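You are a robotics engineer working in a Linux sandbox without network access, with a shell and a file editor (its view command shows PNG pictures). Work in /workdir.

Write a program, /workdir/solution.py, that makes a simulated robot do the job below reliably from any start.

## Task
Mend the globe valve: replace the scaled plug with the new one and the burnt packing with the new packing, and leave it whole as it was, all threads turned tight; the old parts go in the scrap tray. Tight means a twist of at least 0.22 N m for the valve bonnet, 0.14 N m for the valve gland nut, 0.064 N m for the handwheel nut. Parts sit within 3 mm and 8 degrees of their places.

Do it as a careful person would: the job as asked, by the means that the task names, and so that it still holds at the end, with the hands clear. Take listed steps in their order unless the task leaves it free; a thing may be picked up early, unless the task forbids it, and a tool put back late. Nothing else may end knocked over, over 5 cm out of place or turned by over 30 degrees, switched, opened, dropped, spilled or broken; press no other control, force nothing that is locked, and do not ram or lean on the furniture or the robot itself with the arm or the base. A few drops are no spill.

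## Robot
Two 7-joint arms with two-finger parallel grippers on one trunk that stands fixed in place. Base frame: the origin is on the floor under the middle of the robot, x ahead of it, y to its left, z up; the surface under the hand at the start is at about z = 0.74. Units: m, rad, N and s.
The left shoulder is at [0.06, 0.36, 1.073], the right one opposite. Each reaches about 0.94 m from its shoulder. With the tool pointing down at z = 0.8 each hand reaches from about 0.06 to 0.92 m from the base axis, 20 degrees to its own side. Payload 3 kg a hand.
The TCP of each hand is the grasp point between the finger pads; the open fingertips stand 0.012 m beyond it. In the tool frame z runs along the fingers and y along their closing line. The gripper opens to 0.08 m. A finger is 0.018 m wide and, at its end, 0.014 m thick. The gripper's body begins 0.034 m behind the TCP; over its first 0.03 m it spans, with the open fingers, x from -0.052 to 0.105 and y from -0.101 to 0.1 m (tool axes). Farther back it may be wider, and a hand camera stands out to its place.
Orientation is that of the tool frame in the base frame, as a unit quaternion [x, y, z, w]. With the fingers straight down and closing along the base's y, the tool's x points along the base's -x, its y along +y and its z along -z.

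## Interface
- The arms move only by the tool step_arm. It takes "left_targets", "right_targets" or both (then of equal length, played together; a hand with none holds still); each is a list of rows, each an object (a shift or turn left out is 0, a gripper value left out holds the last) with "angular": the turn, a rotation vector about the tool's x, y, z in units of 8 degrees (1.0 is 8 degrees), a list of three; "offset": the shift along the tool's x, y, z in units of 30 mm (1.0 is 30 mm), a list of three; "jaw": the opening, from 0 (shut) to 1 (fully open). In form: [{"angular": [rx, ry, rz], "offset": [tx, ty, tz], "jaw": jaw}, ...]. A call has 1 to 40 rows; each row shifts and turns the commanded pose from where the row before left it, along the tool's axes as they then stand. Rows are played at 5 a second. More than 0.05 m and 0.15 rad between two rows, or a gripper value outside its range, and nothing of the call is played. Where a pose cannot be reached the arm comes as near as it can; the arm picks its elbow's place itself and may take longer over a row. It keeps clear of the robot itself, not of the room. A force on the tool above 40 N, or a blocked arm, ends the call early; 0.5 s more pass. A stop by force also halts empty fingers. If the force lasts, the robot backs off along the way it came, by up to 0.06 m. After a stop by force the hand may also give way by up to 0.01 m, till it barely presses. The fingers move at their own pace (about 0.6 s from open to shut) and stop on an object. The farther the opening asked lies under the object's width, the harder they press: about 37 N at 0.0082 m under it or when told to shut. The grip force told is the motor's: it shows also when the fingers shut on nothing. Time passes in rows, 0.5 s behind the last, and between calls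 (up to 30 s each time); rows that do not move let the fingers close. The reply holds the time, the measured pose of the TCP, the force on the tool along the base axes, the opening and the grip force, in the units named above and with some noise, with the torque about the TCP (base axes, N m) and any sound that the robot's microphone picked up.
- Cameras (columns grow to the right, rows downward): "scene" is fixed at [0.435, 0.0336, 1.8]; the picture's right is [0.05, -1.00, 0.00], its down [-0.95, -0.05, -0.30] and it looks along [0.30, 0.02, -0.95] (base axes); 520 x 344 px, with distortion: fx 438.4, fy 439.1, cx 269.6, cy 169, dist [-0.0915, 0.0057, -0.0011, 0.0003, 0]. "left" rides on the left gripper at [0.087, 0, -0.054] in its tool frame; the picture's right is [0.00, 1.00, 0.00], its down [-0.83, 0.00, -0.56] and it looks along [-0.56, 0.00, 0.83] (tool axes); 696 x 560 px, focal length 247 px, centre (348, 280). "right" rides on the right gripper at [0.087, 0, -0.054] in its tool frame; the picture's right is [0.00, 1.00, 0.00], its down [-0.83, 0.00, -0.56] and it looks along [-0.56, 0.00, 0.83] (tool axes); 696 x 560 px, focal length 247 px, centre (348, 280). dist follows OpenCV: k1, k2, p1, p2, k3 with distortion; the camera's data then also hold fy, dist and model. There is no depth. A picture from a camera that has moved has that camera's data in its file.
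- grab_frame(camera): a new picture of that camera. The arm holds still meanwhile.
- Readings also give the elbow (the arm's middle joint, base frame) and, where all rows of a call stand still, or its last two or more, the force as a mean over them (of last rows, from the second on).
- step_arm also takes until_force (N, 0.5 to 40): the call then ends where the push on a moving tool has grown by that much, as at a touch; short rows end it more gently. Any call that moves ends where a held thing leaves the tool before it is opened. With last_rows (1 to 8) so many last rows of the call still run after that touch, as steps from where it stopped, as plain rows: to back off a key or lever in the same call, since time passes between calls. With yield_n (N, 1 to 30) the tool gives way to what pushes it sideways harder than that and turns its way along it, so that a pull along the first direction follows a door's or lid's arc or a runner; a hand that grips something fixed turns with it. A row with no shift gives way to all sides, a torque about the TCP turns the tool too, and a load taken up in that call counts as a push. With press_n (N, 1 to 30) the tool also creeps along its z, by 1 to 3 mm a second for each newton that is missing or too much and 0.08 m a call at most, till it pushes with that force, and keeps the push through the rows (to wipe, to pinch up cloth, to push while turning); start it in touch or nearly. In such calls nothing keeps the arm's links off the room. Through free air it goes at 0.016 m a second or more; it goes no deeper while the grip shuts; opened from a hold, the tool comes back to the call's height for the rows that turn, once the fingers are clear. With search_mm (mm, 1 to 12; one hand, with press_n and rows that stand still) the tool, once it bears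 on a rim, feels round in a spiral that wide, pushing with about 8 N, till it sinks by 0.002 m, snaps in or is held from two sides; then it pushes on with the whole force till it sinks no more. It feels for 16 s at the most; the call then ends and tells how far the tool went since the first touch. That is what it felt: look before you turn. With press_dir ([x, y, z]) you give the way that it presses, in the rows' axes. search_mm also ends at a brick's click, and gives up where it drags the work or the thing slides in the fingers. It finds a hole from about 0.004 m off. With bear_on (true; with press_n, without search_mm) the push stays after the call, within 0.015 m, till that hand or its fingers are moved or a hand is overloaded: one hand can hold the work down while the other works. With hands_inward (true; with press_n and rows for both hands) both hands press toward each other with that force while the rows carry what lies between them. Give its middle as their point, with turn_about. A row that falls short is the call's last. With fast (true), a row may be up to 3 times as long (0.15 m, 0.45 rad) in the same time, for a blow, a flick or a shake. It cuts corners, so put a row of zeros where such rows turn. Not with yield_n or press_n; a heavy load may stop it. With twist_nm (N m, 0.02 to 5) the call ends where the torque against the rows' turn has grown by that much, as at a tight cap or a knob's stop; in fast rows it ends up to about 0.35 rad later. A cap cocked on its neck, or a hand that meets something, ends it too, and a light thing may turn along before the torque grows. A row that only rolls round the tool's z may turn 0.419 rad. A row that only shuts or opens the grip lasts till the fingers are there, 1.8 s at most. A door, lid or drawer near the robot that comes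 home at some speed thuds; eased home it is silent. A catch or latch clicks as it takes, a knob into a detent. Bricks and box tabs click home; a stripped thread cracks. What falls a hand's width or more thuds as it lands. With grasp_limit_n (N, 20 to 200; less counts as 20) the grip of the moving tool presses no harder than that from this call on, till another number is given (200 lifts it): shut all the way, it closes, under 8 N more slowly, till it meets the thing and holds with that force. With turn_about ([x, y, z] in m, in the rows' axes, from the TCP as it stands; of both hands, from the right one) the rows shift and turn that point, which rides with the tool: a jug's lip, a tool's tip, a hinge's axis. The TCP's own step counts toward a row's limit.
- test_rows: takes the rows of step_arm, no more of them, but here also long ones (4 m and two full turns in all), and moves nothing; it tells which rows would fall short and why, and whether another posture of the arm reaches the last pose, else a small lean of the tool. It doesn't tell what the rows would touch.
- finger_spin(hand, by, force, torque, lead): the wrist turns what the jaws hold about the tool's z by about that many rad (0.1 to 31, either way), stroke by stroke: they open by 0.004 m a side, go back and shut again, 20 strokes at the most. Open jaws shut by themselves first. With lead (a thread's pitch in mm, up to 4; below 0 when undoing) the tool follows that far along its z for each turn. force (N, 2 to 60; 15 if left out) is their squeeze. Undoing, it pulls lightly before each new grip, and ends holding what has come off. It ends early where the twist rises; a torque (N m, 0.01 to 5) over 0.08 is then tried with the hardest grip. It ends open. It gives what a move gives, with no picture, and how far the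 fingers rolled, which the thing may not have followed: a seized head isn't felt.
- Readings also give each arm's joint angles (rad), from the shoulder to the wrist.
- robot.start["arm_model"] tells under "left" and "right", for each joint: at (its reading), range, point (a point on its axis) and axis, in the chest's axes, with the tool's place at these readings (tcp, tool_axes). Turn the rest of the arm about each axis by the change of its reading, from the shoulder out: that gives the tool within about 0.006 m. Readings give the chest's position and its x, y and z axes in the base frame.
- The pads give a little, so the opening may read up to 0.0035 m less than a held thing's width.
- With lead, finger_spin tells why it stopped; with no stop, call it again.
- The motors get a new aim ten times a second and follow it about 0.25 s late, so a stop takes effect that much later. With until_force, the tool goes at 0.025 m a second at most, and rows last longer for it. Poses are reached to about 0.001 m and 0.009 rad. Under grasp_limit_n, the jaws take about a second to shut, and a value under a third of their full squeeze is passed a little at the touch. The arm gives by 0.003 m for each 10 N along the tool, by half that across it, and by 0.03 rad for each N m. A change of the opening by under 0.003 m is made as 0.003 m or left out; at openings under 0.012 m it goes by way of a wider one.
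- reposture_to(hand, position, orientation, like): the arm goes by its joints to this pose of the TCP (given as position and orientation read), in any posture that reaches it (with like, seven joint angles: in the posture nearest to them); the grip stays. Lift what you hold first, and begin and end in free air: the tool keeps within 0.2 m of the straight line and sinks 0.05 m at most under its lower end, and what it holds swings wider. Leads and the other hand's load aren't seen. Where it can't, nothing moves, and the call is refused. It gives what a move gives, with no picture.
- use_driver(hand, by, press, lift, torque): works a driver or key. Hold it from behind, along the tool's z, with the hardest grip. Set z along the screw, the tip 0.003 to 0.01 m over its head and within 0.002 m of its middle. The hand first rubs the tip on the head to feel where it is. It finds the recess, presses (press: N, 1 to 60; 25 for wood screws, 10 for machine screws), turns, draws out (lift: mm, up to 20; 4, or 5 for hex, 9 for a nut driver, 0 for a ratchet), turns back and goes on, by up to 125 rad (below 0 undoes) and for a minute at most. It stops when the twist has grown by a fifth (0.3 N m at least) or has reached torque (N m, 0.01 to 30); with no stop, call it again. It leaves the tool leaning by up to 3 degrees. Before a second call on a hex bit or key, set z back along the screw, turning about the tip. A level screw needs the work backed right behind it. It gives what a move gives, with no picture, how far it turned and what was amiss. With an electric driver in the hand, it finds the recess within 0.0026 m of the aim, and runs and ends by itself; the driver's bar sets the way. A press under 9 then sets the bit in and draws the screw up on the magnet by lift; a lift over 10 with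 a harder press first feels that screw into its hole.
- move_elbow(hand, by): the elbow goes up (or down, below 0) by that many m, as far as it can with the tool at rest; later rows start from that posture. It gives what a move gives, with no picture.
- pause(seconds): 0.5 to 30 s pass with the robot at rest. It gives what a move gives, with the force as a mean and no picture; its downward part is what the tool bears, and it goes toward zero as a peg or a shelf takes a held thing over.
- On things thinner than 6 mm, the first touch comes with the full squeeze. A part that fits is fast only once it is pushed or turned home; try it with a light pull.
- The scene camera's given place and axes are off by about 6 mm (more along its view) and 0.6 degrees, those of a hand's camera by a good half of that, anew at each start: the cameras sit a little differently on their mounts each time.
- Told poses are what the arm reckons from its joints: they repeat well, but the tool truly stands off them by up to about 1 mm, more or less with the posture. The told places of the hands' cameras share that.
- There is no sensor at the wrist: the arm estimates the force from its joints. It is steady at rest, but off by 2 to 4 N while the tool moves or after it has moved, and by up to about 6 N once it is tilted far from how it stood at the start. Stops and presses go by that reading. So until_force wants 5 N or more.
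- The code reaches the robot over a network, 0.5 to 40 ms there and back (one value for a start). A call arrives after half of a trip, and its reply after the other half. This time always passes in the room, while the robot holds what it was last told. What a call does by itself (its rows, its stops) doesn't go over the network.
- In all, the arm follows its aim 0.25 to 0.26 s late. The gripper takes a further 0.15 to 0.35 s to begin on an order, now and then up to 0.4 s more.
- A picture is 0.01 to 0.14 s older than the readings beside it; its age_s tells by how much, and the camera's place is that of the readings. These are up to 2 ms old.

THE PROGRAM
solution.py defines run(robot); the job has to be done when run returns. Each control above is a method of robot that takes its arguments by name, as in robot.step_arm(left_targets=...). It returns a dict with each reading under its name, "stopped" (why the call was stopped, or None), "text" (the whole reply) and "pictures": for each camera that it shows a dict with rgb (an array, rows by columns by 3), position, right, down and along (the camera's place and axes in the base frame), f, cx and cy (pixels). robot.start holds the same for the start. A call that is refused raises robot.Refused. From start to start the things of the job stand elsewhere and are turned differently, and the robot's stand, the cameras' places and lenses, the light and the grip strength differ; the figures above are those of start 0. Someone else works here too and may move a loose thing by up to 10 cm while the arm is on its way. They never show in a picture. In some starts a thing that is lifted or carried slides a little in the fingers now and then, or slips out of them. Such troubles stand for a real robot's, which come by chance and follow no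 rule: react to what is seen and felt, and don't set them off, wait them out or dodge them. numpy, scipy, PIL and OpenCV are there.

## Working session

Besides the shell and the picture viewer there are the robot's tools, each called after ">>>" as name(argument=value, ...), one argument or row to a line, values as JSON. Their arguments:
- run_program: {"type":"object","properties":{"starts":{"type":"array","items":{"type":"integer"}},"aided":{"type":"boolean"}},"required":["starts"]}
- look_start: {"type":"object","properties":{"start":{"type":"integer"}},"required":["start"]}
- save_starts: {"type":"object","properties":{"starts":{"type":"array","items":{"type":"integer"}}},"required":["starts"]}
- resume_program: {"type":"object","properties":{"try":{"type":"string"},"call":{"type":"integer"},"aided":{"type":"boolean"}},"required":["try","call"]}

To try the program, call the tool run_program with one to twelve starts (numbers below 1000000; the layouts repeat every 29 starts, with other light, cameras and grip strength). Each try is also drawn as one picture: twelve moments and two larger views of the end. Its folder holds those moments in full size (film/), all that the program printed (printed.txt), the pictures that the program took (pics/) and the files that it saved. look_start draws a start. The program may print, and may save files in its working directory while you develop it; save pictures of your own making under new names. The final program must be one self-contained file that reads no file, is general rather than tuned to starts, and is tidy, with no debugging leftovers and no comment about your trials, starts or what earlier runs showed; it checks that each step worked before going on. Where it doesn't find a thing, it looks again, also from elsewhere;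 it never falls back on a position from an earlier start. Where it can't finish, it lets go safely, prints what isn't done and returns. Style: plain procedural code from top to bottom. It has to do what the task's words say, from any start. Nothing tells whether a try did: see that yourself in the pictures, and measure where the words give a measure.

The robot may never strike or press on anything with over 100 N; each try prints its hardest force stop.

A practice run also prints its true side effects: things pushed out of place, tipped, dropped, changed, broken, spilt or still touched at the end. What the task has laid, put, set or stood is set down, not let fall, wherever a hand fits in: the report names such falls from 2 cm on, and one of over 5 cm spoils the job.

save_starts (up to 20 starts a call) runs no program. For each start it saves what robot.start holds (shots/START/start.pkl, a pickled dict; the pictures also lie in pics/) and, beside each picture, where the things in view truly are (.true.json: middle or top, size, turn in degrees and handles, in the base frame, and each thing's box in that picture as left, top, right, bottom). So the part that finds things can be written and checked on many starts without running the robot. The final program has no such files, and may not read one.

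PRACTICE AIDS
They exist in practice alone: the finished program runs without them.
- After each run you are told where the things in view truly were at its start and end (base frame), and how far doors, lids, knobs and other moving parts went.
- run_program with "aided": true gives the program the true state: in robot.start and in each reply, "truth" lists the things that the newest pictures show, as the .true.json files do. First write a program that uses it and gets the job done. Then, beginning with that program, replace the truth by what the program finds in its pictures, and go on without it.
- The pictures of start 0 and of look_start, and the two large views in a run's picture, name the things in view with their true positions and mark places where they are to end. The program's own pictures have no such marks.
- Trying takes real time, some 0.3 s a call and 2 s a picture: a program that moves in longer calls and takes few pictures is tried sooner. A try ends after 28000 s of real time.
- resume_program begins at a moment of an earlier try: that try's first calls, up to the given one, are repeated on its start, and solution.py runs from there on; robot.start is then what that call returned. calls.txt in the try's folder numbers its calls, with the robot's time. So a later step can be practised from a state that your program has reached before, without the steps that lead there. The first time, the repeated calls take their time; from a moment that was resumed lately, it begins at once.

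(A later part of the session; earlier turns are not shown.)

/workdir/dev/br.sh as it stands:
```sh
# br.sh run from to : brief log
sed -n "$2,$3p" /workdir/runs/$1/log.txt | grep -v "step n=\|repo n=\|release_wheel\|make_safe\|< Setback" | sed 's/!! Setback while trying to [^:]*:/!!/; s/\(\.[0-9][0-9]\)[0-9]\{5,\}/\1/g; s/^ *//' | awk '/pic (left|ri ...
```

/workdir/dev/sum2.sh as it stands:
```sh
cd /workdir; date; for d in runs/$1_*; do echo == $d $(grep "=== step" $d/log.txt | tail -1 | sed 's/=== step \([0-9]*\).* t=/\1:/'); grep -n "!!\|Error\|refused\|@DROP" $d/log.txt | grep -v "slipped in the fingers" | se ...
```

>>> run_program(
  starts=[47,48,49,50,51,52,53,54,55,56,57,58],
  aided=true,
)

```text
start 47: the program ran to its end; ended at 1285 s after 997 calls; force stops 4, the hardest at 40 N; side effects: globe gland is still touched; picture: runs/040_start47/film.png
truly, at the start (base frame, m): new plug middle [0.831, 0.306, 0.765], turned -101.0 degrees; new packing middle [0.84, 0.29, 0.745], turned 157.0 degrees; red handwheel middle [0.785, -0.07, 0.9], turned -90.0 degrees; wheel washer middle [0.785, -0.07, 0.907], turned -90.0 degrees; valve bonnet middle [0.785, -0.07, 0.836], turned -90.0 degrees; valve gland nut middle [0.785, -0.07, 0.868], turned -90.0 degrees; handwheel nut middle [0.785, -0.07, 0.916], turned -90.0 degrees; globe scrap top [0.753, -0.339, 0.744], turned -79.0 degrees; scrap tray middle [0.753, -0.339, 0.751], turned -79.0 degrees
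truly, at the end (base frame, m): new packing middle [0.783, -0.07, 0.872], turned 170.0 degrees; valve spindle middle [0.783, -0.07, 0.87], turned -79.0 degrees; gland follower middle [0.783, -0.069, 0.882], turned -71.0 degrees; red handwheel middle [0.654, 0.005, 0.745], turned -77.0 degrees; wheel washer middle [0.654, -0.09, 0.742], turned -86.0 degrees; valve bonnet middle [0.783, -0.069, 0.842], turned -15.0 degrees; valve gland nut middle [0.624, -0.161, 0.966], turned 102.0 degrees; handwheel nut middle [0.644, -0.233, 0.748], turned 101.0 degrees; scaled plug middle [0.756, -0.359, 0.769], turned -112.0 degrees; burnt packing middle [0.746, -0.32, 0.749], turned -177.0 degrees; globe scrap top [0.753, -0.339, 0.744], turned -79.0 degrees; globe valve body middle [0.783, -0.069, 0.781], turned -90.0 degrees; scrap tray middle [0.753, -0.339, 0.751], turned -79.0 degrees; valve spares board middle [0.793, 0.174, 0.75], turned -86.0 degrees; globe valve leaflet middle [1.04, -0.064, 0.873], turned -96.0 degrees

start 48: the program ran to its end; ended at 1256 s after 976 calls; force stops 0; side effects: globe plug worn was dropped, not set down; scaled plug was let fall 17 cm into its place; picture: runs/040_start48/film.png
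truly, at the start (base frame, m): new plug middle [0.752, 0.045, 0.765], turned -112.0 degrees; new packing middle [0.471, 0.004, 0.745], turned -41.0 degrees; red handwheel middle [0.635, -0.07, 0.9], turned -90.0 degrees; wheel washer middle [0.635, -0.07, 0.907], turned -90.0 degrees; valve bonnet middle [0.635, -0.07, 0.836], turned -90.0 degrees; valve gland nut middle [0.635, -0.07, 0.868], turned -90.0 degrees; handwheel nut middle [0.635, -0.07, 0.916], turned -90.0 degrees; globe scrap top [0.651, -0.315, 0.744], turned -80.0 degrees; scrap tray middle [0.651, -0.315, 0.751], turned -80.0 degrees
truly, at the end (base frame, m): valve spindle middle [0.632, -0.067, 0.87], turned 16.0 degrees; red handwheel middle [0.632, -0.066, 0.9], turned -74.0 degrees; valve bonnet middle [0.633, -0.066, 0.836], turned -6.0 degrees; valve gland nut middle [0.633, -0.066, 0.868], turned 91.0 degrees; handwheel nut middle [0.504, -0.091, 0.746], turned 123.0 degrees; scaled plug middle [0.652, -0.334, 0.769], turned -114.0 degrees; burnt packing middle [0.647, -0.296, 0.749], turned -84.0 degrees; globe scrap top [0.651, -0.315, 0.744], turned -80.0 degrees; yellow duster middle [0.418, -0.795, 0.759], its own corners [[0.522, -0.874, 0.756], [0.455, -0.777, 0.743], [0.415, -0.639, 0.741], [0.335, -0.883, 0.741]], 35% lying open

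start 49: the program ran to its end; ended at 1177 s after 794 calls; force stops 0; side effects: globe packing worn was dropped, not set down; burnt packing was let fall 20 cm into its place; picture: runs/040_start49/film.png
truly, at the start (base frame, m): new plug middle [0.758, 0.151, 0.765], turned -65.0 degrees; new packing middle [0.793, 0.376, 0.749], turned -24.0 degrees; red handwheel middle [0.685, 0.03, 0.9], turned -90.0 degrees; wheel washer middle [0.685, 0.03, 0.907], turned -90.0 degrees; valve bonnet middle [0.685, 0.03, 0.836], turned -90.0 degrees; valve gland nut middle [0.685, 0.03, 0.868], turned -90.0 degrees; handwheel nut middle [0.685, 0.03, 0.916], turned -90.0 degrees; globe scrap top [0.704, -0.181, 0.744], turned -88.0 degrees; scrap tray middle [0.704, -0.181, 0.751], turned -88.0 degrees
truly, at the end (base frame, m): valve spindle middle [0.683, 0.03, 0.87], turned -88.0 degrees; red handwheel middle [0.684, 0.03, 0.9], turned -88.0 degrees; wheel washer middle [0.683, 0.031, 0.907], turned -66.0 degrees; valve bonnet middle [0.684, 0.03, 0.836], turned -7.0 degrees; valve gland nut middle [0.684, 0.03, 0.868], turned 116.0 degrees; handwheel nut middle [0.683, 0.03, 0.916], turned -110.0 degrees; scaled plug middle [0.704, -0.201, 0.769], turned -97.0 degrees; burnt packing middle [0.674, -0.213, 0.749], turned -31.0 degrees; globe scrap top [0.704, -0.181, 0.744], turned -88.0 degrees; yellow duster middle [0.468, -0.695, 0.759], its own corners [[0.571, -0.775, 0.756], [0.504, -0.677, 0.743], [0.465, -0.539, 0.741], [0.385, -0.784, 0.741]], 35% lying open

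start 50: the program ran to its end; ended at 3402 s after 934 calls; force stops 0; side effects: none; picture: runs/040_start50/film.png
truly, at the start (base frame, m): new plug middle [0.757, 0.224, 0.765], turned -112.0 degrees; new packing middle [0.725, 0.106, 0.754], turned -102.0 degrees; valve spindle middle [0.635, -0.12, 0.87], turned -90.0 degrees; red handwheel middle [0.635, -0.12, 0.9], turned -90.0 degrees; wheel washer middle [0.635, -0.12, 0.907], turned -90.0 degrees; valve bonnet middle [0.635, -0.12, 0.836], turned -90.0 degrees; valve gland nut middle [0.635, -0.12, 0.868], turned -90.0 degrees; handwheel nut middle [0.635, -0.12, 0.916], turned -90.0 degrees; globe scrap top [0.659, -0.32, 0.744], turned -82.0 degrees; valve spares board middle [0.634, 0.137, 0.75], turned -87.0 degrees; scrap tray middle [0.659, -0.32, 0.751], turned -82.0 degrees; globe valve body middle [0.635, -0.12, 0.781], turned -90.0 degrees
truly, at the end (base frame, m): new packing middle [0.632, -0.12, 0.871], turned -10.0 degrees; valve spindle middle [0.632, -0.119, 0.87], turned 57.0 degrees; gland follower middle [0.632, -0.12, 0.881], turned 48.0 degrees; red handwheel middle [0.543, -0.177, 0.745], turned -105.0 degrees; wheel washer middle [0.504, -0.05, 0.742], turned -75.0 degrees; valve bonnet middle [0.632, -0.119, 0.842], turned -122.0 degrees; valve gland nut middle [0.566, -0.068, 0.754], turned 21.0 degrees; handwheel nut middle [0.505, -0.131, 0.746], turned 116.0 degrees; scaled plug middle [0.663, -0.34, 0.769], turned -112.0 degrees; burnt packing middle [0.656, -0.301, 0.749], turned -54.0 degrees; globe scrap top [0.659, -0.32, 0.744], turned -82.0 degrees

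start 51: the program ran to its end; ended at 1206 s after 710 calls; force stops 0; side effects: none; picture: runs/040_start51/film.png
truly, at the start (base frame, m): new plug middle [0.696, 0.06, 0.765], turned -164.0 degrees; new packing middle [0.679, 0.112, 0.754], turned -38.0 degrees; red handwheel middle [0.635, -0.07, 0.9], turned -90.0 degrees; wheel washer middle [0.635, -0.07, 0.907], turned -90.0 degrees; valve bonnet middle [0.635, -0.07, 0.836], turned -90.0 degrees; valve gland nut middle [0.635, -0.07, 0.868], turned -90.0 degrees; handwheel nut middle [0.635, -0.07, 0.916], turned -90.0 degrees; globe scrap top [0.623, -0.298, 0.744], turned -80.0 degrees
truly, at the end (base frame, m): valve spindle middle [0.635, -0.068, 0.87], turned -93.0 degrees; red handwheel middle [0.635, -0.069, 0.9], turned -92.0 degrees; wheel washer middle [0.636, -0.069, 0.907], turned -100.0 degrees; valve bonnet middle [0.635, -0.069, 0.836], turned 62.0 degrees; valve gland nut middle [0.635, -0.069, 0.868], turned -11.0 degrees; handwheel nut middle [0.635, -0.068, 0.916], turned 154.0 degrees; scaled plug middle [0.629, -0.317, 0.769], turned -111.0 degrees; burnt packing middle [0.622, -0.28, 0.749], turned -22.0 degrees; globe scrap top [0.624, -0.298, 0.744], turned -80.0 degrees; yellow duster middle [0.418, -0.795, 0.759], its own corners [[0.522, -0.874, 0.756], [0.455, -0.777, 0.743], [0.415, -0.639, 0.741], [0.335, -0.883, 0.741]], 35% lying open

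start 52: the program ran to its end; ended at 1304 s after 898 calls; force stops 0; side effects: globe packing worn was dropped, not set down; burnt packing was let fall 16 cm into its place; picture: runs/040_start52/film.png
truly, at the start (base frame, m): new plug middle [0.733, 0.137, 0.765], turned -2.0 degrees; new packing middle [0.789, 0.138, 0.745], turned 153.0 degrees; red handwheel middle [0.685, 0.03, 0.9], turned -90.0 degrees; wheel washer middle [0.685, 0.03, 0.907], turned -90.0 degrees; valve bonnet middle [0.685, 0.03, 0.836], turned -90.0 degrees; valve gland nut middle [0.685, 0.03, 0.868], turned -90.0 degrees; handwheel nut middle [0.685, 0.03, 0.916], turned -90.0 degrees; globe scrap top [0.666, -0.184, 0.744], turned -112.0 degrees
truly, at the end (base frame, m): valve spindle middle [0.684, 0.03, 0.87], turned -89.0 degrees; red handwheel middle [0.684, 0.031, 0.9], turned 1.0 degrees; wheel washer middle [0.684, 0.031, 0.907], turned -94.0 degrees; valve bonnet middle [0.684, 0.03, 0.836], turned -21.0 degrees; valve gland nut middle [0.684, 0.03, 0.868], turned 87.0 degrees; handwheel nut middle [0.684, 0.03, 0.916], turned 152.0 degrees; scaled plug middle [0.658, -0.201, 0.769], turned -105.0 degrees; burnt packing middle [0.636, -0.201, 0.749], turned -11.0 degrees; globe scrap top [0.666, -0.184, 0.744], turned -112.0 degrees; yellow duster middle [0.468, -0.695, 0.759], its own corners [[0.571, -0.775, 0.756], [0.504, -0.677, 0.743], [0.465, -0.539, 0.741], [0.385, -0.784, 0.741]], 35% lying open

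start 53: the program ran to its end; ended at 974 s after 731 calls; force stops 0; side effects: globe gland is still touched; picture: runs/040_start53/film.png
truly, at the start (base frame, m): new plug middle [0.823, 0.229, 0.753], turned 172.0 degrees; new packing middle [0.572, 0.085, 0.745], turned -3.0 degrees; red handwheel middle [0.735, 0.03, 0.9], turned -90.0 degrees; wheel washer middle [0.735, 0.03, 0.907], turned -90.0 degrees; valve bonnet middle [0.735, 0.03, 0.836], turned -90.0 degrees; valve gland nut middle [0.735, 0.03, 0.868], turned -90.0 degrees; handwheel nut middle [0.735, 0.03, 0.916], turned -90.0 degrees; globe scrap top [0.719, -0.182, 0.744], turned -129.0 degrees; scrap tray middle [0.719, -0.182, 0.751], turned -129.0 degrees
truly, at the end (base frame, m): valve spindle middle [0.736, 0.031, 0.87], turned -60.0 degrees; gland follower middle [0.736, 0.031, 0.882], turned -90.0 degrees; red handwheel middle [0.594, 0.111, 0.745], turned -73.0 degrees; wheel washer middle [0.606, -0.055, 0.742], turned -89.0 degrees; valve bonnet middle [0.736, 0.031, 0.842], turned -39.0 degrees; valve gland nut middle [0.508, -0.019, 0.966], turned -179.0 degrees; handwheel nut middle [0.608, -0.165, 0.748], turned 84.0 degrees; scaled plug middle [0.71, -0.199, 0.769], turned 163.0 degrees; burnt packing middle [0.733, -0.167, 0.749], turned -46.0 degrees; globe scrap top [0.72, -0.183, 0.744], turned -129.0 degrees; globe valve body middle [0.736, 0.031, 0.781], turned -90.0 degrees; scrap tray middle [0.72, -0.183, 0.751], turned -129.0 degrees

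start 54: the program ran to its end; ended at 1769 s after 1567 calls; force stops 0; side effects: globe packing worn was dropped, not set down; burnt packing was let fall 19 cm into its place; picture: runs/040_start54/film.png
truly, at the start (base frame, m): new plug middle [0.603, 0.104, 0.753], turned -12.0 degrees; new packing middle [0.695, 0.105, 0.754], turned 59.0 degrees; red handwheel middle [0.635, -0.07, 0.9], turned -90.0 degrees; wheel washer middle [0.635, -0.07, 0.907], turned -90.0 degrees; valve bonnet middle [0.635, -0.07, 0.836], turned -90.0 degrees; valve gland nut middle [0.635, -0.07, 0.868], turned -90.0 degrees; handwheel nut middle [0.635, -0.07, 0.916], turned -90.0 degrees; globe scrap top [0.648, -0.302, 0.744], turned -70.0 degrees; scrap tray middle [0.648, -0.302, 0.751], turned -70.0 degrees
truly, at the end (base frame, m): new packing middle [1.041, 0.412, 0.746], turned 0.0 degrees; valve spindle middle [0.633, -0.068, 0.87], turned -63.0 degrees; gland follower middle [0.473, 0.071, 0.744], turned -74.0 degrees; red handwheel middle [0.504, -0.17, 0.745], turned -95.0 degrees; wheel washer middle [0.502, -0.01, 0.742], turned -81.0 degrees; valve bonnet middle [0.633, -0.069, 0.842], turned -7.0 degrees; valve gland nut middle [0.424, -0.04, 0.756], turned -78.0 degrees; handwheel nut middle [0.505, -0.09, 0.746], turned -15.0 degrees; scaled plug middle [0.654, -0.322, 0.769], turned -112.0 degrees; burnt packing middle [0.673, -0.34, 0.749], turned 46.0 degrees; globe scrap top [0.648, -0.302, 0.744], turned -70.0 degrees; yellow duster middle [0.418, -0.795, 0.759], its own corners [[0.521, -0.875, 0.756], [0.454, -0.777, 0.743], [0.415, -0.639, 0.741], [0.335, -0.884, 0.741]], 35% lying open

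start 55: the program ran to its end; ended at 1798 s after 1259 calls; force stops 1, the hardest at 40 N; side effects: globe packing worn was dropped, not set down; burnt packing was let fall 15 cm into its place; picture: runs/040_start55/film.png
truly, at the start (base frame, m): new plug middle [0.763, 0.191, 0.765], turned -47.0 degrees; new packing middle [0.546, -0.04, 0.745], turned -50.0 degrees; valve spindle middle [0.635, -0.07, 0.87], turned -90.0 degrees; red handwheel middle [0.635, -0.07, 0.9], turned -90.0 degrees; wheel washer middle [0.635, -0.07, 0.907], turned -90.0 degrees; valve bonnet middle [0.635, -0.07, 0.836], turned -90.0 degrees; valve gland nut middle [0.635, -0.07, 0.868], turned -90.0 degrees; handwheel nut middle [0.635, -0.07, 0.916], turned -90.0 degrees; globe scrap top [0.602, -0.317, 0.744], turned -108.0 degrees; valve spares board middle [0.622, 0.166, 0.75], turned -99.0 degrees; globe valve body middle [0.635, -0.07, 0.781], turned -90.0 degrees
truly, at the end (base frame, m): valve spindle middle [0.634, -0.069, 0.87], turned -81.0 degrees; red handwheel middle [0.504, -0.188, 0.745], turned -151.0 degrees; wheel washer middle [0.465, -0.029, 0.742], turned -75.0 degrees; valve bonnet middle [0.634, -0.069, 0.836], turned -85.0 degrees; valve gland nut middle [0.634, -0.069, 0.868], turned 2.0 degrees; handwheel nut middle [0.481, -0.11, 0.748], turned -138.0 degrees; scaled plug middle [0.598, -0.337, 0.769], turned -108.0 degrees; burnt packing middle [0.607, -0.298, 0.749], turned -68.0 degrees; globe scrap top [0.602, -0.317, 0.744], turned -108.0 degrees; yellow duster middle [0.418, -0.795, 0.759], its own corners [[0.521, -0.875, 0.756], [0.454, -0.777, 0.743], [0.415, -0.639, 0.741], [0.335, -0.884, 0.741]], 35%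 lying open

start 56: the program ran to its end; ended at 1120 s after 833 calls; force stops 1, the hardest at 40 N; side effects: none; picture: runs/040_start56/film.png
truly, at the start (base frame, m): new plug middle [0.642, 0.289, 0.774], turned -141.0 degrees; new packing middle [0.741, 0.401, 0.754], turned 47.0 degrees; red handwheel middle [0.685, 0.03, 0.9], turned -90.0 degrees; wheel washer middle [0.685, 0.03, 0.907], turned -90.0 degrees; valve bonnet middle [0.685, 0.03, 0.836], turned -90.0 degrees; valve gland nut middle [0.685, 0.03, 0.868], turned -90.0 degrees; handwheel nut middle [0.685, 0.03, 0.916], turned -90.0 degrees; globe scrap top [0.689, -0.211, 0.744], turned -93.0 degrees; valve spares board middle [0.688, 0.305, 0.75], turned -60.0 degrees; scrap tray middle [0.689, -0.211, 0.751], turned -93.0 degrees; globe valve body middle [0.685, 0.03, 0.781], turned -90.0 degrees
truly, at the end (base frame, m): new plug middle [0.685, 0.031, 0.813], turned -162.0 degrees; valve spindle middle [0.542, -0.005, 0.753], turned -167.0 degrees; gland follower middle [0.465, 0.06, 0.744], turned -76.0 degrees; red handwheel middle [0.567, -0.07, 0.745], turned -91.0 degrees; wheel washer middle [0.555, 0.06, 0.742], turned -96.0 degrees; valve bonnet middle [0.541, -0.02, 0.757], turned -92.0 degrees; valve gland nut middle [0.554, 0.149, 0.756], turned -50.0 degrees; handwheel nut middle [0.509, -0.013, 0.748], turned 26.0 degrees; scaled plug middle [0.686, -0.231, 0.769], turned -111.0 degrees; burnt packing middle [0.689, -0.192, 0.749], turned 19.0 degrees; globe scrap top [0.689, -0.211, 0.744], turned -93.0 degrees; yellow duster middle [0.468, -0.695, 0.759], its own corners [[0.572, -0.774, 0.756], [0.505, -0.677, 0.743], [0.465, -0.539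, 0.741], [0.385, -0.783, 0.741]], 35% lying open

start 57: the program ran to its end; ended at 2227 s after 1164 calls; force stops 0; side effects: none; picture: runs/040_start57/film.png
truly, at the start (base frame, m): new plug middle [0.702, 0.151, 0.774], turned 86.0 degrees; new packing middle [0.79, 0.329, 0.745], turned 147.0 degrees; valve spindle middle [0.635, -0.02, 0.87], turned -90.0 degrees; red handwheel middle [0.635, -0.02, 0.9], turned -90.0 degrees; wheel washer middle [0.635, -0.02, 0.907], turned -90.0 degrees; valve bonnet middle [0.635, -0.02, 0.836], turned -90.0 degrees; valve gland nut middle [0.635, -0.02, 0.868], turned -90.0 degrees; handwheel nut middle [0.635, -0.02, 0.916], turned -90.0 degrees; globe scrap top [0.658, -0.271, 0.744], turned -111.0 degrees; valve spares board middle [0.637, 0.225, 0.75], turned -90.0 degrees; scrap tray middle [0.658, -0.271, 0.751], turned -111.0 degrees; globe valve body middle [0.635, -0.02, 0.781], turned -90.0 degrees; globe valve leaflet middle [0.917, 0.017, 0.873], turned -89.0 degrees
truly, at the end (base frame, m): valve spindle middle [0.634, -0.022, 0.87], turned 12.0 degrees; red handwheel middle [0.634, -0.022, 0.9], turned 12.0 degrees; wheel washer middle [0.633, -0.022, 0.907], turned -91.0 degrees; valve bonnet middle [0.633, -0.022, 0.836], turned -52.0 degrees; valve gland nut middle [0.633, -0.022, 0.868], turned -61.0 degrees; handwheel nut middle [0.634, -0.022, 0.916], turned -89.0 degrees; scaled plug middle [0.65, -0.29, 0.769], turned -114.0 degrees; burnt packing middle [0.663, -0.252, 0.749], turned -115.0 degrees; globe scrap top [0.658, -0.271, 0.744], turned -111.0 degrees; yellow duster middle [0.418, -0.745, 0.759], its own corners [[0.522, -0.824, 0.756], [0.455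, -0.727, 0.743], [0.415, -0.589, 0.741], [0.335, -0.833, 0.741]], 35% lying open

start 58: the program ran to its end; ended at 890 s after 671 calls; force stops 0; side effects: globe packing worn was dropped, not set down; burnt packing was let fall 9 cm into its place; picture: runs/040_start58/film.png
truly, at the start (base frame, m): new plug middle [0.866, 0.223, 0.765], turned -129.0 degrees; new packing middle [0.867, 0.365, 0.745], turned -106.0 degrees; red handwheel middle [0.735, 0.03, 0.9], turned -90.0 degrees; wheel washer middle [0.735, 0.03, 0.907], turned -90.0 degrees; valve bonnet middle [0.735, 0.03, 0.836], turned -90.0 degrees; valve gland nut middle [0.735, 0.03, 0.868], turned -90.0 degrees; handwheel nut middle [0.735, 0.03, 0.916], turned -90.0 degrees; globe scrap top [0.708, -0.192, 0.744], turned -68.0 degrees; scrap tray middle [0.708, -0.192, 0.751], turned -68.0 degrees
truly, at the end (base frame, m): new plug middle [0.735, 0.031, 0.813], turned 82.0 degrees; new packing middle [0.867, 0.365, 0.745], turned -106.0 degrees; valve spindle middle [0.528, -0.053, 0.753], turned -92.0 degrees; gland follower middle [0.505, 0.051, 0.744], turned -147.0 degrees; red handwheel middle [0.604, 0.091, 0.745], turned -81.0 degrees; wheel washer middle [0.608, -0.081, 0.742], turned -94.0 degrees; valve bonnet middle [0.543, -0.054, 0.757], turned -102.0 degrees; valve gland nut middle [0.533, -0.022, 0.756], turned -155.0 degrees; handwheel nut middle [0.605, 0.008, 0.746], turned -9.0 degrees; scaled plug middle [0.715, -0.21, 0.769], turned -107.0 degrees; burnt packing middle [0.751, -0.2, 0.749], turned -49.0 degrees; globe scrap top [0.709, -0.192, 0.744], turned -68.0 degrees; yellow duster middle [0.518, -0.695, 0.759], its own corners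 [[0.621, -0.775, 0.756], [0.554, -0.677, 0.743], [0.515, -0.539, 0.741], [0.435, -0.784, 0.741]], 35% lying open
```

```bash
cd /workdir; sh dev/sum2.sh 040 1000 | sed 's/the right arm did not get through/R-stop/g; s/the left arm did not get through/L-stop/g; s/stopped in row//g'
```

```text
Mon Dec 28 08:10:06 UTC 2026
== runs/040_start47 15:1183
88:@nut | 333:@spindle | 493: R-stop:  1 (right hand): the | (+2) 539: the fingers shut to 36.3 mm, which is not the spindle. | 561: something is in the way of the fingers at the spindle. | 579: the fingers shut to 16.1 mm, which is not the spindle. | 631:@spindle | 768: the spindle does not come to stand. | 817: L-stop:  4 (left hand): the f | 878: something is in the way of the fingers at the new packing. | (+1) 913:@new packing | 994: the follower has moved. | 1062: the gland has moved. | 1132: there is no way to set the gland down. | (+7) 1197:NOT DONE | 1206:!! Setback while drawing back: there is no way to set the gland down. | 
== runs/040_start48 18:927
127:@washer | 202:@gland | 372:@old plug | 433:@spindle | 520:@follower | 706:@wheel | 742:@washer | 795: the washer is not on the valve. | 871:!! The washer is nowhere to be seen. | 874: the washer has not been found. | 949:!! The washer is nowhere to be seen. | 952: the washer has not been found. | 1029:!! The washer is nowhere to be seen. | 1032: the washer has not been found. | 1033:NOT DONE | 
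== runs/040_start49 20:1173
123:@washer | 159:@wheel | 313:@old packing | 347:@spindle | 502:@new packing | 591: the fingers shut to 0.0 mm, which is not the follower. | 820:@nut | 911:!! The valve is mended. | 
== runs/040_start50 15:872
200:@gland | 303:@old packing | 450:@spindle | 484: something is in the way of the fingers at the new packing. | 501:@new packing | 563:@follower | 655: the follower has swung in the fingers. | 743:@gland | 823: the gland does not get tight. | (+10) 1234:NOT DONE | 
== runs/040_start51 20:1203
190:@gland | 249:@follower | 358:@old packing | 420:@spindle | 531: the new packing has moved. | 684: the gland does not get tight. | 862:!! The valve is mended. | 
== runs/040_start52 20:1299
90:@nut | 155:@wheel | 353:@old packing | 469:@spindle | 649: the spindle does not come to stand. | 697:@new packing | 898:@washer | 995:!! The valve is mended. | 
== runs/040_start53 15:877
92:@nut | 199:@gland | 224:@follower | 404:@old plug | 520:@spindle | 555:@new packing | 644: R-stop: out of reach. | 742: there is no way to set the gland down. | 744:@gland | 811: there is no way to set the gland down. | (+8) 885:NOT DONE | 894:!! Setback while drawing back: there is no way to set the gland down. | 
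== runs/040_start54 13:590
131:@washer | 305:@old packing | 476:@new packing | 611: the new packing is not where it was. | (+1) 889:!! The new packing is nowhere to be seen. | 892: the new packing has not been found. | 973: R-stop: out of reach. | 978: the new packing has not been found. | 1068: the new packing is not where it was. | (+3) 1470: the new packing has moved. | 1484: the new packing is not where it was. | 1485:NOT DONE | 
== runs/040_start55 17:1018
103:@nut | 136:@washer | 228:@gland | 372:@old packing | 424:@old plug | 605:@gland | 626: R-stop:  1 (right hand): the | 667: the gland does not get tight. | 721:@wheel | 838: the wheel does not go onto the valve. | (+10) 1589:NOT DONE | 
== runs/040_start56 12:618
88:@nut | 155:@wheel | 298:@old packing | 359:@spindle | 501: the spindle is not where it was. | (+1) 580: the fingers shut to 0.0 mm, which is not the spindle. | 636: R-stop:  1 (right hand): the | 652: the fingers shut to 0.0 mm, which is not the spindle. | (+2) 839: the spindle is not where it was. | 866: the fingers shut to 0.0 mm, which is not the spindle. | (+1) 894:NOT DONE | 
== runs/040_start57 20:2219
92:@nut | 302:@old packing | 361:@spindle | 553:@gland | 604: the gland does not get tight. | (+2) 744:@wheel | 866: the wheel does not go onto the valve. | (+5) 1326:@washer | 1361:@nut | 1459:!! The valve is mended. | 
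== runs/040_start58 12:724
190:@gland | 327:@old packing | 359:@spindle | 505:@new plug | 613: something is in the way of the fingers at the spindle. | (+8) 751: the fingers shut to 5.6 mm, which is not the spindle. | 773: something is in the way of the fingers at the spindle. | 791: the fingers shut to 0.0 mm, which is not the spindle. | 792:NOT DONE | 
```

```bash
cd /workdir; sed -n 640,700p runs/040_start51/log.txt | cut -c1-190 | grep -v "step n=" | head -40; echo ======; sh dev/br.sh 040_start57 545 640 170
```

```text
> tighten right gland 0.33 t=800
  #558 [845] r fing n=0 {'by': 7, 'force': 30, 'torque': 0.33, 'lead': 1.3} p=[ 0.6351 -0.0699  0.8841] yaw=70 t=0 d=[-0.2 -0.4 -0.6] F=[-0.4, 2.5, 0.7] Mz=-0.03 w=0.0454 q3=0.1 q7=-0.3
       | fingers rolled: 6.65
       | strokes: 5
       | stopped: the twist at the wrist rose to the torque asked for
  #560 [862] r fing n=0 {'by': 7, 'force': 30, 'torque': 0.33, 'lead': 1.3} p=[ 0.635  -0.0696  0.8849] yaw=46 t=0 d=[-0.1  0.3 -0.1] F=[0.2, 3.4, -1.1] Mz=-0.02 w=0.045 q3=0.1 q7=-0.3
       | fingers rolled: 1.012
       | strokes: 2
       | stopped: the twist at the wrist rose to the torque asked for
  #562 [877] r fing n=0 {'by': 7, 'force': 30, 'torque': 0.33, 'lead': 1.3} p=[ 0.6348 -0.0695  0.885 ] yaw=47 t=0 d=[-0.2  0.1  0. ] F=[1.0, 1.8, 1.0] Mz=-0.05 w=0.045 q3=0.0 q7=0.2
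       | fingers rolled: 0.506
       | strokes: 2
       | stopped: the twist at the wrist rose to the torque asked for
  #564 [893] r fing n=0 {'by': 7, 'force': 30, 'torque': 0.33, 'lead': 1.3} p=[ 0.6349 -0.0692  0.8851] yaw=16 t=0 d=[0.1 0.3 0.1] F=[1.2, 2.6, 0.2] Mz=-0.05 w=0.045 q3=-0.1 q7=0.7
       | fingers rolled: 0.506
       | strokes: 2
       | stopped: the twist at the wrist rose to the torque asked for
  #566 [908] r fing n=0 {'by': 7, 'force': 30, 'torque': 0.33, 'lead': 1.3} p=[ 0.6351 -0.0691  0.885 ] yaw=-14 t=0 d=[0.2 0.1 0. ] F=[1.6, 1.7, -0.2] Mz=0.0 w=0.045 q3=-0.1 q7=1.2
       | fingers rolled: 0.506
       | strokes: 2
       | stopped: the twist at the wrist rose to the torque asked for
  #568 [923] r fing n=0 {'by': 7, 'force': 30, 'torque': 0.33, 'lead': 1.3} p=[ 0.6355 -0.0692  0.8851] yaw=-43 t=1 d=[ 0.4 -0.1  0.1] F=[-1.3, 2.7, 0.3] Mz=-0.05 w=0.045 q3=-0.2 q7=1.7
       | fingers rolled: 0.506
       | strokes: 2
       | stopped: the twist at the wrist rose to the torque asked for
  #570 [939] r fing n=0 {'by': 7, 'force': 30, 'torque': 0.33, 'lead': 1.3} p=[ 0.6357 -0.0687  0.8854] yaw=-74 t=0 d=[0.2 0.5 0.4] F=[1.6, 3.0, 1.3] Mz=0.0 w=0.045 q3=-0.4 q7=2.1
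       | fingers rolled: 0.332
       | strokes: 2
       | stopped: the twist at the wrist rose to the torque asked for
 < Setback tighten the gland does not get tight
!! Setback while trying to tighten the gland nut and, through it, the bonnet: the gland does not get tight.
> make_safe t=940
 > release_wheel t=941
 #576 pic right
@V 0.54 [ 0.6337 -0.0701] [-1.3 -1.1]
> tighten right gland 0.33 t=948
  #580 [976] r fing n=0 {'by': 7, 'force': 30, 'torque': 0.33, 'lead': 1.3} p=[ 0.6352 -0.0695  0.8854] yaw=72 t=0 d=[1.5 0.6 0.2] F=[-0.9, 5.4, 2.2] Mz=0.04 w=0.0461 q3=-0.1 q7=-0.4
       | fingers rolled: 3.264
       | strokes: 4
       | stopped: the twist at the wrist rose to the torque asked for
======
> lower_onto right 0.1232 0.1755 3.62 t=687
#499 @V 0.58 [ 0.6331 -0.0198] [-0.9 -0.8]
@g gland [-0.7 -0.  33.4] err=[-0.7 -0.7 -0.6] tilt=0/0
@G gland [-0.7 -0.  33.9] -0.1 err=[-0.7 -0.7 -1.1] tilt=0/0
@DROP gland
!! the gland slipped in the fingers.
> search gland t=695
> seen_on_valve gland t=695
#505 @V 0.52 [ 0.6331 -0.0198] [-0.9 -0.8]
@H gland 4.5 None -0.5
#509 @V 0.63 [ 0.6331 -0.0199] [-0.9 -0.9]
> tighten right gland 0.33 t=704
#513 [735] r fing n=0 {'by': 7, 'force': 30, 'torque': 0.33, 'lead': 1.3} p=[ 0.6335 -0.0198  0.8933] yaw=76 t=0 d=[ 0.4  0.1 -2.2] F=[-0.5, 0.4, 0.3] Mz=0.01 w=0.0456 q3
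| fingers rolled: 6.999
| strokes: 4
#515 [784] r fing n=0 {'by': 7, 'force': 30, 'torque': 0.33, 'lead': 1.3} p=[ 0.6334 -0.0152  0.8829] yaw=35 t=1 d=[-0.1  4.6 -2.1] F=[0.5, 6.7, -4.0] Mz=-0.05 w=0.046 q3
| fingers rolled: 6.999
| strokes: 6
#517 [816] r fing n=0 {'by': 7, 'force': 30, 'torque': 0.33, 'lead': 1.3} p=[ 0.633  -0.0222  0.8835] yaw=11 t=0 d=[-0.4 -7.  -1.5] F=[-1.3, 0.4, -0.4] Mz=-0.05 w=0.0461 
| fingers rolled: 6.999
| strokes: 4
#519 [846] r fing n=0 {'by': 7, 'force': 30, 'torque': 0.33, 'lead': 1.3} p=[ 0.6335 -0.0224  0.8835] yaw=-30 t=0 d=[ 0.5 -0.2 -1.5] F=[-1.4, -0.9, -0.3] Mz=-0.01 w=0.044
| fingers rolled: 6.999
| strokes: 3
#521 [885] r fing n=0 {'by': 7, 'force': 30, 'torque': 0.33, 'lead': 1.3} p=[ 0.6331 -0.0228  0.8824] yaw=-72 t=0 d=[-0.4 -0.4 -2.6] F=[-1.0, -0.4, -0.9] Mz=0.14 w=0.0449
| fingers rolled: 6.999
| strokes: 4
#523 [916] r fing n=0 {'by': 7, 'force': 30, 'torque': 0.33, 'lead': 1.3} p=[ 0.6333 -0.0224  0.8834] yaw=67 t=0 d=[ 0.2  0.4 -1.6] F=[0.0, -0.5, 0.3] Mz=0.01 w=0.0449 q3
| fingers rolled: 6.999
| strokes: 4
#525 [947] r fing n=0 {'by': 7, 'force': 30, 'torque': 0.33, 'lead': 1.3} p=[ 0.6335 -0.0225  0.8833] yaw=26 t=1 d=[ 0.2 -0.1 -1.7] F=[-1.0, -0.1, -0.1] Mz=-0.13 w=0.0449
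| fingers rolled: 6.999
| strokes: 4
!! the gland does not get tight.
#531 @V 0.5 [ 0.631  -0.0235] [-3.  -1.5]
> tighten right gland 0.33 t=954
#535 [984] r fing n=0 {'by': 7, 'force': 30, 'torque': 0.33, 'lead': 1.3} p=[ 0.6335 -0.023   0.8966] yaw=76 t=0 d=[2.5 0.5 1.1] F=[-2.1, -0.3, -0.6] Mz=-0.02 w=0.016 q3=
| fingers rolled: 6.999
| strokes: 4
#537 [1015] r fing n=0 {'by': 7, 'force': 30, 'torque': 0.33, 'lead': 1.3} p=[ 0.6333 -0.0218  0.8969] yaw=34 t=0 d=[-0.2  1.2 11.9] F=[-1.2, -0.7, -1.4] Mz=0.08 w=0.0162
| fingers rolled: 6.999
| strokes: 4
#539 [1045] r fing n=0 {'by': 7, 'force': 30, 'torque': 0.33, 'lead': 1.3} p=[ 0.6327 -0.023   0.8969] yaw=-8 t=0 d=[-0.6 -1.2 11.9] F=[-0.3, -0.4, -1.1] Mz=-0.08 w=0.016
| fingers rolled: 6.999
| strokes: 4
#541 [1074] r fing n=0 {'by': 7, 'force': 30, 'torque': 0.33, 'lead': 1.3} p=[ 0.6331 -0.0225  0.897 ] yaw=-50 t=0 d=[ 0.4  0.5 12. ] F=[-0.7, 0.6, 0.4] Mz=0.06 w=0.0162 
| fingers rolled: 6.999
| strokes: 3
#543 [1113] r fing n=0 {'by': 7, 'force': 30, 'torque': 0.33, 'lead': 1.3} p=[ 0.6326 -0.0223  0.8971] yaw=-91 t=1 d=[-0.5  0.2 12.1] F=[-0.9, 0.7, 0.3] Mz=0.03 w=0.0162 
| fingers rolled: 6.999
| strokes: 4
#545 [1143] r fing n=0 {'by': 7, 'force': 30, 'torque': 0.33, 'lead': 1.3} p=[ 0.633  -0.0232  0.8974] yaw=48 t=1 d=[ 0.4 -0.9 12.4] F=[-0.9, -0.9, 0.9] Mz=-0.03 w=0.0162
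| fingers rolled: 6.999
| strokes: 4
#547 [1172] r fing n=0 {'by': 7, 'force': 30, 'torque': 0.33, 'lead': 1.3} p=[ 0.6332 -0.0223  0.8974] yaw=6 t=1 d=[ 0.2  0.9 12.4] F=[-1.6, 0.2, 0.6] Mz=-0.07 w=0.0162 q
```

```bash
cd /workdir; cat > dev/tt.sh <<'E'
# tt.sh run from to : brief log with spins folded
sh /workdir/dev/br.sh $1 $2 $3 400 | sed 's/r fing n=0 {[^}]*}//; s/ t=[0-9] d=/ d=/; s/q3=.*//' | awk '/fingers rolled/{printf " R%s",$4; next} /strokes:/{next} /twist at the wrist rose/{printf " TQ"; next} {printf "\n%s",$0}' | cut -c1-${4:-170}
E
sh dev/tt.sh 040_start51 695 725; echo; echo =====; sh dev/tt.sh 040_start57 640 725 | grep -v "w=0.016"; echo; echo ====; sh dev/tt.sh 040_start55 600 740; for r in 037_start0 037_start18 040_start48 040_start49 040_start52; do echo; n=$(grep -n "tighten right gland\|tighten left gland" runs/$r/log.txt | head -1 | cut -d: -f1); sh dev/tt.sh $r $n $((n+28)) | grep -o " R[0-9.]*\( TQ\)\?" | tr -d '\n'; done
```

```text
> tighten right gland 0.33 t=948
#580 [976]  p=[ 0.6352 -0.0695  0.8854] yaw=72 d=[1.5 0.6 0.2] F=[-0.9, 5.4, 2.2] Mz=0.04 w=0.0461  R3.264 TQ
#582 [990]  p=[ 0.6352 -0.0696  0.8854] yaw=49 d=[ 0.  -0.1  0.4] F=[1.8, 3.4, 2.2] Mz=-0.12 w=0.045  R0.017 TQ
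> seen_on_valve gland t=990
#586 @V 0.65 [ 0.6337 -0.0701] [-1.3 -1.1]
@H gland 3.0 None 3.0
=== step 16 line up the spindle call=586 t=993
#590 @V 0.66 [ 0.635  -0.0694] [ 0.  -0.4]
@Y 0.56 0 0.0
=== step 17 fit the handwheel call=594 t=1002
> fetch wheel t=1002
> pick_up right wheel 0.40 0.0 0 t=1002

=====

!! the gland does not get tight.
#553 @V 0.52 [ 0.6309 -0.0237] [-3.1 -1.7]
> tighten right gland 0.33 t=1180
!! the gland does not get tight.
#575 @V 0.52 [ 0.631  -0.0237] [-3.  -1.7]
> tighten right gland 0.33 t=1406
#579 [1436]  p=[ 0.633  -0.0229  0.8937] yaw=76 d=[ 2.   0.8 -1.8] F=[-0.1, -0.3, 1.2] Mz=0.06 w=0.0446  R6.999
#581 [1452]  p=[ 0.6327 -0.0234  0.8848] yaw=34 d=[-0.3 -0.5 -0.2] F=[-0.3, 0.2, 0.4] Mz=-0.14 w=0.0448  R0.471 TQ
#583 [1465]  p=[ 0.6326 -0.0233  0.8848] yaw=63 d=[-0.1  0.1 -0.2] F=[-0.3, 0.5, 0.7] Mz=-0.01 w=0.0449  R0.035 TQ
> seen_on_valve gland t=1465
#587 @V 0.65 [ 0.631  -0.0237] [-3.  -1.7]
@H gland 3.0 None 3.0
=== step 16 line up the spindle call=587 t=1468
#591 @V 0.66 [ 0.6326 -0.0227] [-1.4 -0.7]
@Y 0.53 1 1.0

====

> lower_onto right 0.1232 0.1755 3.55 t=708
@DROP gland
!! the gland slipped in the fingers.
> search gland t=713
> seen_on_valve gland t=713
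#526 @V 0.46 [ 0.6351 -0.0675] [0.1 0.5]
@H gland 1.5 None -20.5
#530 @V 0.48 [ 0.6353 -0.0677] [0.3 0.3]
| stopped in row 1 (right hand): the force on the tool passed its limit at 40 N (the readings are from after the stop); the commanded pose is now the measured one
!! the right arm did not get through: stopped in row 1 (right hand): the force on the tool passed its limit at 40 N (the readings are from after the stop); the commanded 
#537 @V 0.44 [ 0.6355 -0.0674] [0.5 0.6]
> tighten right gland 0.33 t=728
#541 [759]  p=[ 0.6355 -0.0679  0.8908] yaw=72 d=[-0.  -0.5 -1.7] F=[0.2, 1.3, 0.0] Mz=-0.02 w=0.0487  R6.999
#543 [790]  p=[ 0.6353 -0.068   0.8838] yaw=31 d=[-0.2 -0.1 -1.2] F=[1.6, 1.5, 0.1] Mz=0.04 w=0.0459  R6.999
#545 [822]  p=[ 0.6356 -0.0681  0.8842] yaw=-11 d=[ 0.3 -0.1 -0.8] F=[-0.6, 0.7, -0.4] Mz=-0.11 w=0.0459  R6.999
#547 [853]  p=[ 0.6344 -0.0682  0.8834] yaw=-52 d=[-1.2 -0.1 -1.6] F=[0.1, 1.6, -0.3] Mz=-0.11 w=0.0471  R6.999
#549 [894]  p=[ 0.6357 -0.0678  0.884 ] yaw=-93 d=[ 1.3  0.4 -1. ] F=[-0.8, 0.7, 0.2] Mz=-0.02 w=0.0456  R6.999
#551 [926]  p=[ 0.635  -0.0686  0.8839] yaw=46 d=[-0.7 -0.8 -1.1] F=[1.7, -0.3, -0.9] Mz=-0.03 w=0.0465  R6.999
#553 [957]  p=[ 0.6346 -0.0677  0.8833] yaw=4 d=[-0.4  0.9 -1.7] F=[0.6, 0.1, 0.7] Mz=0.03 w=0.0459  R6.999
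!! the gland does not get tight.
#559 @V 0.58 [ 0.6331 -0.0688] [-1.9  0.2]
> tighten right gland 0.33 t=965
#563 [993]  p=[ 0.6343 -0.0689  0.8924] yaw=72 d=[ 1.2 -0.1 -0.1] F=[0.4, 0.8, 1.1] Mz=-0.07 w=0.0456  R4.189 TQ
#565 [1006]  p=[ 0.6345 -0.0686  0.8851] yaw=63 d=[0.2 0.3 0.1] F=[0.8, 0.7, -0.1] Mz=0.09 w=0.045  R0.017 TQ
> seen_on_valve gland t=1006
#569 @V 0.65 [ 0.6331 -0.0688] [-0.9  0.2]
@H gland 3.0 None 3.0
=== step 16 line up the spindle call=569 t=1009
#573 @V 0.65 [ 0.6348 -0.0679] [0.8 1.1]
@Y 0.53 1 0.0
=== step 17 fit the handwheel call=577 t=1018
> fetch wheel t=1018
> pick_up right wheel 0.36 0.0 0 t=1018
#584 @L wheel True [0.83] err=[0.9 0.8 0. ] tilt=0/0 0.74
| stopped in row 28 (right hand): touch
> lower_onto right 0.155 0.1755 0.41 t=1036
@DROP wheel
| heard: thud
!! the wheel slipped in the fingers.
> search wheel t=1042
> seen_on_valve wheel t=1042
#597 @V 0.65 [ 0.6348 -0.0679] [0.8 1.1]
@H wheel None None None
#601 @V 0.68 [ 0.6348 -0.0679] [0.8 1.1]
@H wheel None None None

 R3.054 TQ R0.0 TQ
 R1.606 TQ R0.017 TQ
 R3.019 TQ R0.384 TQ R0.017 TQ
 R0.82 TQ R0.035 TQ
 R3.107 TQ R0.035 TQ
```

```bash
cd /workdir; grep -h "@H gland" runs/03[567]*/log.txt | awk '{print $3,$5}' | sort | uniq -c | sort -k1nr | head -5 | tr '\n' ';'; echo; grep -h "@H gland" runs/040*/log.txt | awk '{print $3,$5}' | tr '\n' ';'; echo; sh dev/br.sh 040_start55 740 900 150 | grep -v "touch$"; grep "END red\|END valve spin" runs/040_start5[57]/log.txt; sed -n 812,838p runs/040_start55/log.txt | grep "step n" | cut -c1-160 | head -6
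```

```text
      8 -0.5 -0.5;      8 0.0 0.0;      4 0.5 0.5;      2 1.9 1.9;      1 -0.2 -0.2;
0.5 0.5;0.0 0.0;None None;None None;5.5 0.5;3.0 3.0;-0.5 -0.5;5.5 0.5;1.5 -20.5;3.0 3.0;4.5 -0.5;3.0 3.0;5.0 0.0;
@H wheel None None None
> felt_on_valve wheel t=1048
#605 @V 0.65 [ 0.6348 -0.0679] [0.8 1.1]
> search_table wheel t=1064
#622 #626 #630 #634 #641 #645 @P wheel [(0.8, 0.515, -0.085, 0), (0.78, 0.513, -0.09, 0), (0.7, 0.512, -0.08, 0), (0.63, 0.508, -0.084, 0)]
> inspect wheel t=1088
#650 @L wheel True [0.81] err=[0.4 0.8 0. ] tilt=0/0 0.74
> fetch wheel t=1093
> pick_up right wheel 0.28 0.0 0 t=1093
#657 @L wheel True [0.82] err=[0.5 0.3 0. ] tilt=0/0 0.74
> lower_onto right 0.155 0.1755 -0.20 t=1112
#668 @V 0.65 [ 0.6345 -0.068 ] [0.5 1. ]
@g wheel [-0.2  0.  13.7] err=[ 0.5  0.4 -0.3] tilt=0/0
@G wheel [-0.2  0.  14.2] 0.1 err=[ 0.5  0.4 -0.8] tilt=0/0
!! the wheel does not go onto the valve.
> set_down right t=1146
#696 @g wheel [-0.2  0.  14.2] err=[ 0.3  0.9 -0.2] tilt=0/1
@G wheel [-0.2  0.  14.2] 0.1 err=[ 0.3  0.9 -0.2] tilt=0/1
#705 @L wheel True [0.83] err=[0.8 0.5 0. ] tilt=0/0 0.74
> fetch wheel t=1158
> pick_up right wheel 0.37 0.0 0 t=1158
#712 @L wheel True [0.84] err=[0.5 0.5 0. ] tilt=0/0 0.74
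> lower_onto right 0.155 0.1755 -0.20 t=1176
#723 @V 0.63 [ 0.6349 -0.0678] [0.9 1.2]
@g wheel [-0.7 -0.  13.7] err=[0.4 1.  0.7] tilt=0/0
@G wheel [-0.7 -0.  13.7] -0.2 err=[0.4 1.  0.7] tilt=0/0
runs/040_start55/log.txt:END valve spindle [0.634, -0.069, 0.87] -81.0 0
runs/040_start55/log.txt:END red handwheel [0.504, -0.188, 0.745] -151.0 0
runs/040_start57/log.txt:END valve spindle [0.634, -0.022, 0.87] 12.0 0
runs/040_start57/log.txt:END red handwheel [0.634, -0.022, 0.9] 12.0 0
  #678 [1129] r step n=2  p=[ 0.6324 -0.0676  0.9201] yaw=-12 t=0 d=[-0.2  0.3 -0.2] F=[-0.7, 0.8, -0.8] Mz=-0.13 w=0.0549 q3=0.0 q7=0.7
  #679 [1130] r step n=5 {'until_force': 6} p=[ 0.6325 -0.0679  0.9183] yaw=-12 t=0 d=[-0.1 -0.  12.1] F=[-0.3, 0.4, 0.0] Mz=-0.08 w=0.0549 q3=0.0 q7=0.7
  #680 [1131] r step n=2  p=[ 0.6352 -0.0696  0.9206] yaw=-12 t=0 d=[-0.3 -0.4 -0.7] F=[-1.2, -0.3, 0.0] Mz=-0.08 w=0.0549 q3=0.0 q7=0.7
  #681 [1132] r step n=6 {'until_force': 6} p=[ 0.6359 -0.069   0.918 ] yaw=-12 t=0 d=[ 0.4  0.2 11.8] F=[-1.8, 0.3, -1.6] Mz=-0.07 w=0.0549 q3=0.0 q7=0.7
  #682 [1133] r step n=2  p=[ 0.6338 -0.0666  0.9208] yaw=-12 t=0 d=[-0.3 -0.6 -0.2] F=[0.6, -0.4, -1.6] Mz=-0.11 w=0.0549 q3=0.0 q7=0.7
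  #683 [1134] r step n=5 {'until_force': 6} p=[ 0.6342 -0.0666  0.9183] yaw=-12 t=0 d=[ 0.1 -0.6 12.1] F=[-0.9, 0.0, 0.2] Mz=-0.13 w=0.0549 q3=0.0 q7=0.7
```

```bash
cd /workdir; grep -h "!! .*slipped" runs/03[01567]*/log.txt runs/039*/log.txt | sed 's/.*trying to //' | sort | uniq -c; sh dev/br.sh 040_start58 359 385 150; sh dev/br.sh 040_start58 590 640 150; echo =====; sh dev/br.sh 040_start56 485 585 150 | grep -v "touch$"
```

```text
      1 !! collect new plug the new plug slipped in the fingers
      1 !! collect old plug the old plug slipped in the fingers
      1 !! collect spindle the spindle slipped in the fingers
      1 !! collect wheel the wheel slipped in the fingers
      1 fit the handwheel: the wheel slipped in the fingers.
      3 fit the new plug: the new plug slipped in the fingers.
      1 fit the spindle and the bonnet: the spindle slipped in the fingers.
      1 lift out the bonnet and the spindle: the spindle slipped out of the fingers
      2 take off the gland nut: the gland slipped in the fingers.
      5 take off the handwheel nut: the nut slipped in the fingers.
      1 take off the handwheel: the wheel slipped in the fingers.
@DROP spindle
| heard: thud
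!! the spindle slipped in the fingers.
> search spindle t=459
> inspect spindle t=459
#334 @L spindle False [0.28, 0.28]
> seen_on_valve spindle t=463
#340 @V 0.7 [0.7345 0.0303] [-0.5  0.3]
@H spindle None None None
#344 @V 0.77 [0.7345 0.0303] [-0.5  0.3]
@H spindle None None None
> felt_on_valve spindle t=476
@G new plug [ 0.1 -0.  47.3] -0.1 err=[-0.8 -0.1  0.5] tilt=0/0
| stopped in row 15 (right hand): touch
> seen_on_valve new plug t=721
#546 @V 0.74 [0.7343 0.0305] [-0.7  0.5]
@H new plug -0.5 None -0.5
=== step 12 fit the spindle and the bonnet call=546 t=724
> fetch spindle t=724
> pick_up right spindle 1.31 0.0 0 t=724
#552 @L spindle True [0.24, 0.36] err=[-14.9   5.8  -0.4] tilt=101/100 0.74
| stopped in row 2 (right hand): touch
!! something is in the way of the fingers at the spindle.
> fetch spindle t=735
> pick_up right spindle 1.26 0.0 0 t=735
#561 @L spindle True [0.29, 0.34] err=[-9.7  4.5  0.8] tilt=101/100 0.74
| stopped in row 4 (right hand): touch
!! something is in the way of the fingers at the spindle.
> fetch spindle t=748
> pick_up right spindle 1.26 0.0 0 t=748
#570 @L spindle True [0.28, 0.28] err=[-11.9  -3.9   7.7] tilt=89/100 0.74
| stopped in row 4 (right hand): touch
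=====
#455 @V 0.73 [0.6858 0.0305] [ 0.8 -0.5]
@H new plug -0.5 None -0.5
=== step 12 fit the spindle and the bonnet call=455 t=618
> fetch spindle t=618
> pick_up right spindle 1.57 0.0 0 t=618
#461 @L spindle False [0.14, 0.15]
!! the spindle is not where it was.
> search spindle t=628
> inspect spindle t=628
#470 @L spindle True [0.52, 0.52] err=[-1.1  6.8 -0. ] tilt=104/104 0.74
> fetch spindle t=638
> pick_up right spindle 1.58 0.0 0 t=645
#480 @L spindle False [0.16, 0.18]
!! the spindle is not where it was.
> search spindle t=655
> inspect spindle t=655
#489 @L spindle True [0.24, 0.54] err=[-1.3  7.  -0. ] tilt=104/104 0.74
> fetch spindle t=665
> pick_up right spindle 1.58 0.0 0 t=672
#499 @L spindle True [0.18, 0.23] err=[2.2 9.9 6.5] tilt=92/104 0.74
| stopped in row 1 (right hand): the held thing left the tool; the commanded pose is now the measured one
!! the spindle slipped in the fingers.
> search spindle t=688
> inspect spindle t=688
#513 @L spindle True [0.4, 0.46] err=[-2.6  6.5 -0. ] tilt=104/102 0.74
> fetch spindle t=698
> pick_up right spindle 1.61 0.0 0 t=707
#523 @L spindle True [0.22, 0.23] err=[-1.7 11.1  9. ] tilt=88/102 0.74
!! the fingers shut to 0.0 mm, which is not the spindle.
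> search spindle t=723
> inspect spindle t=723
```

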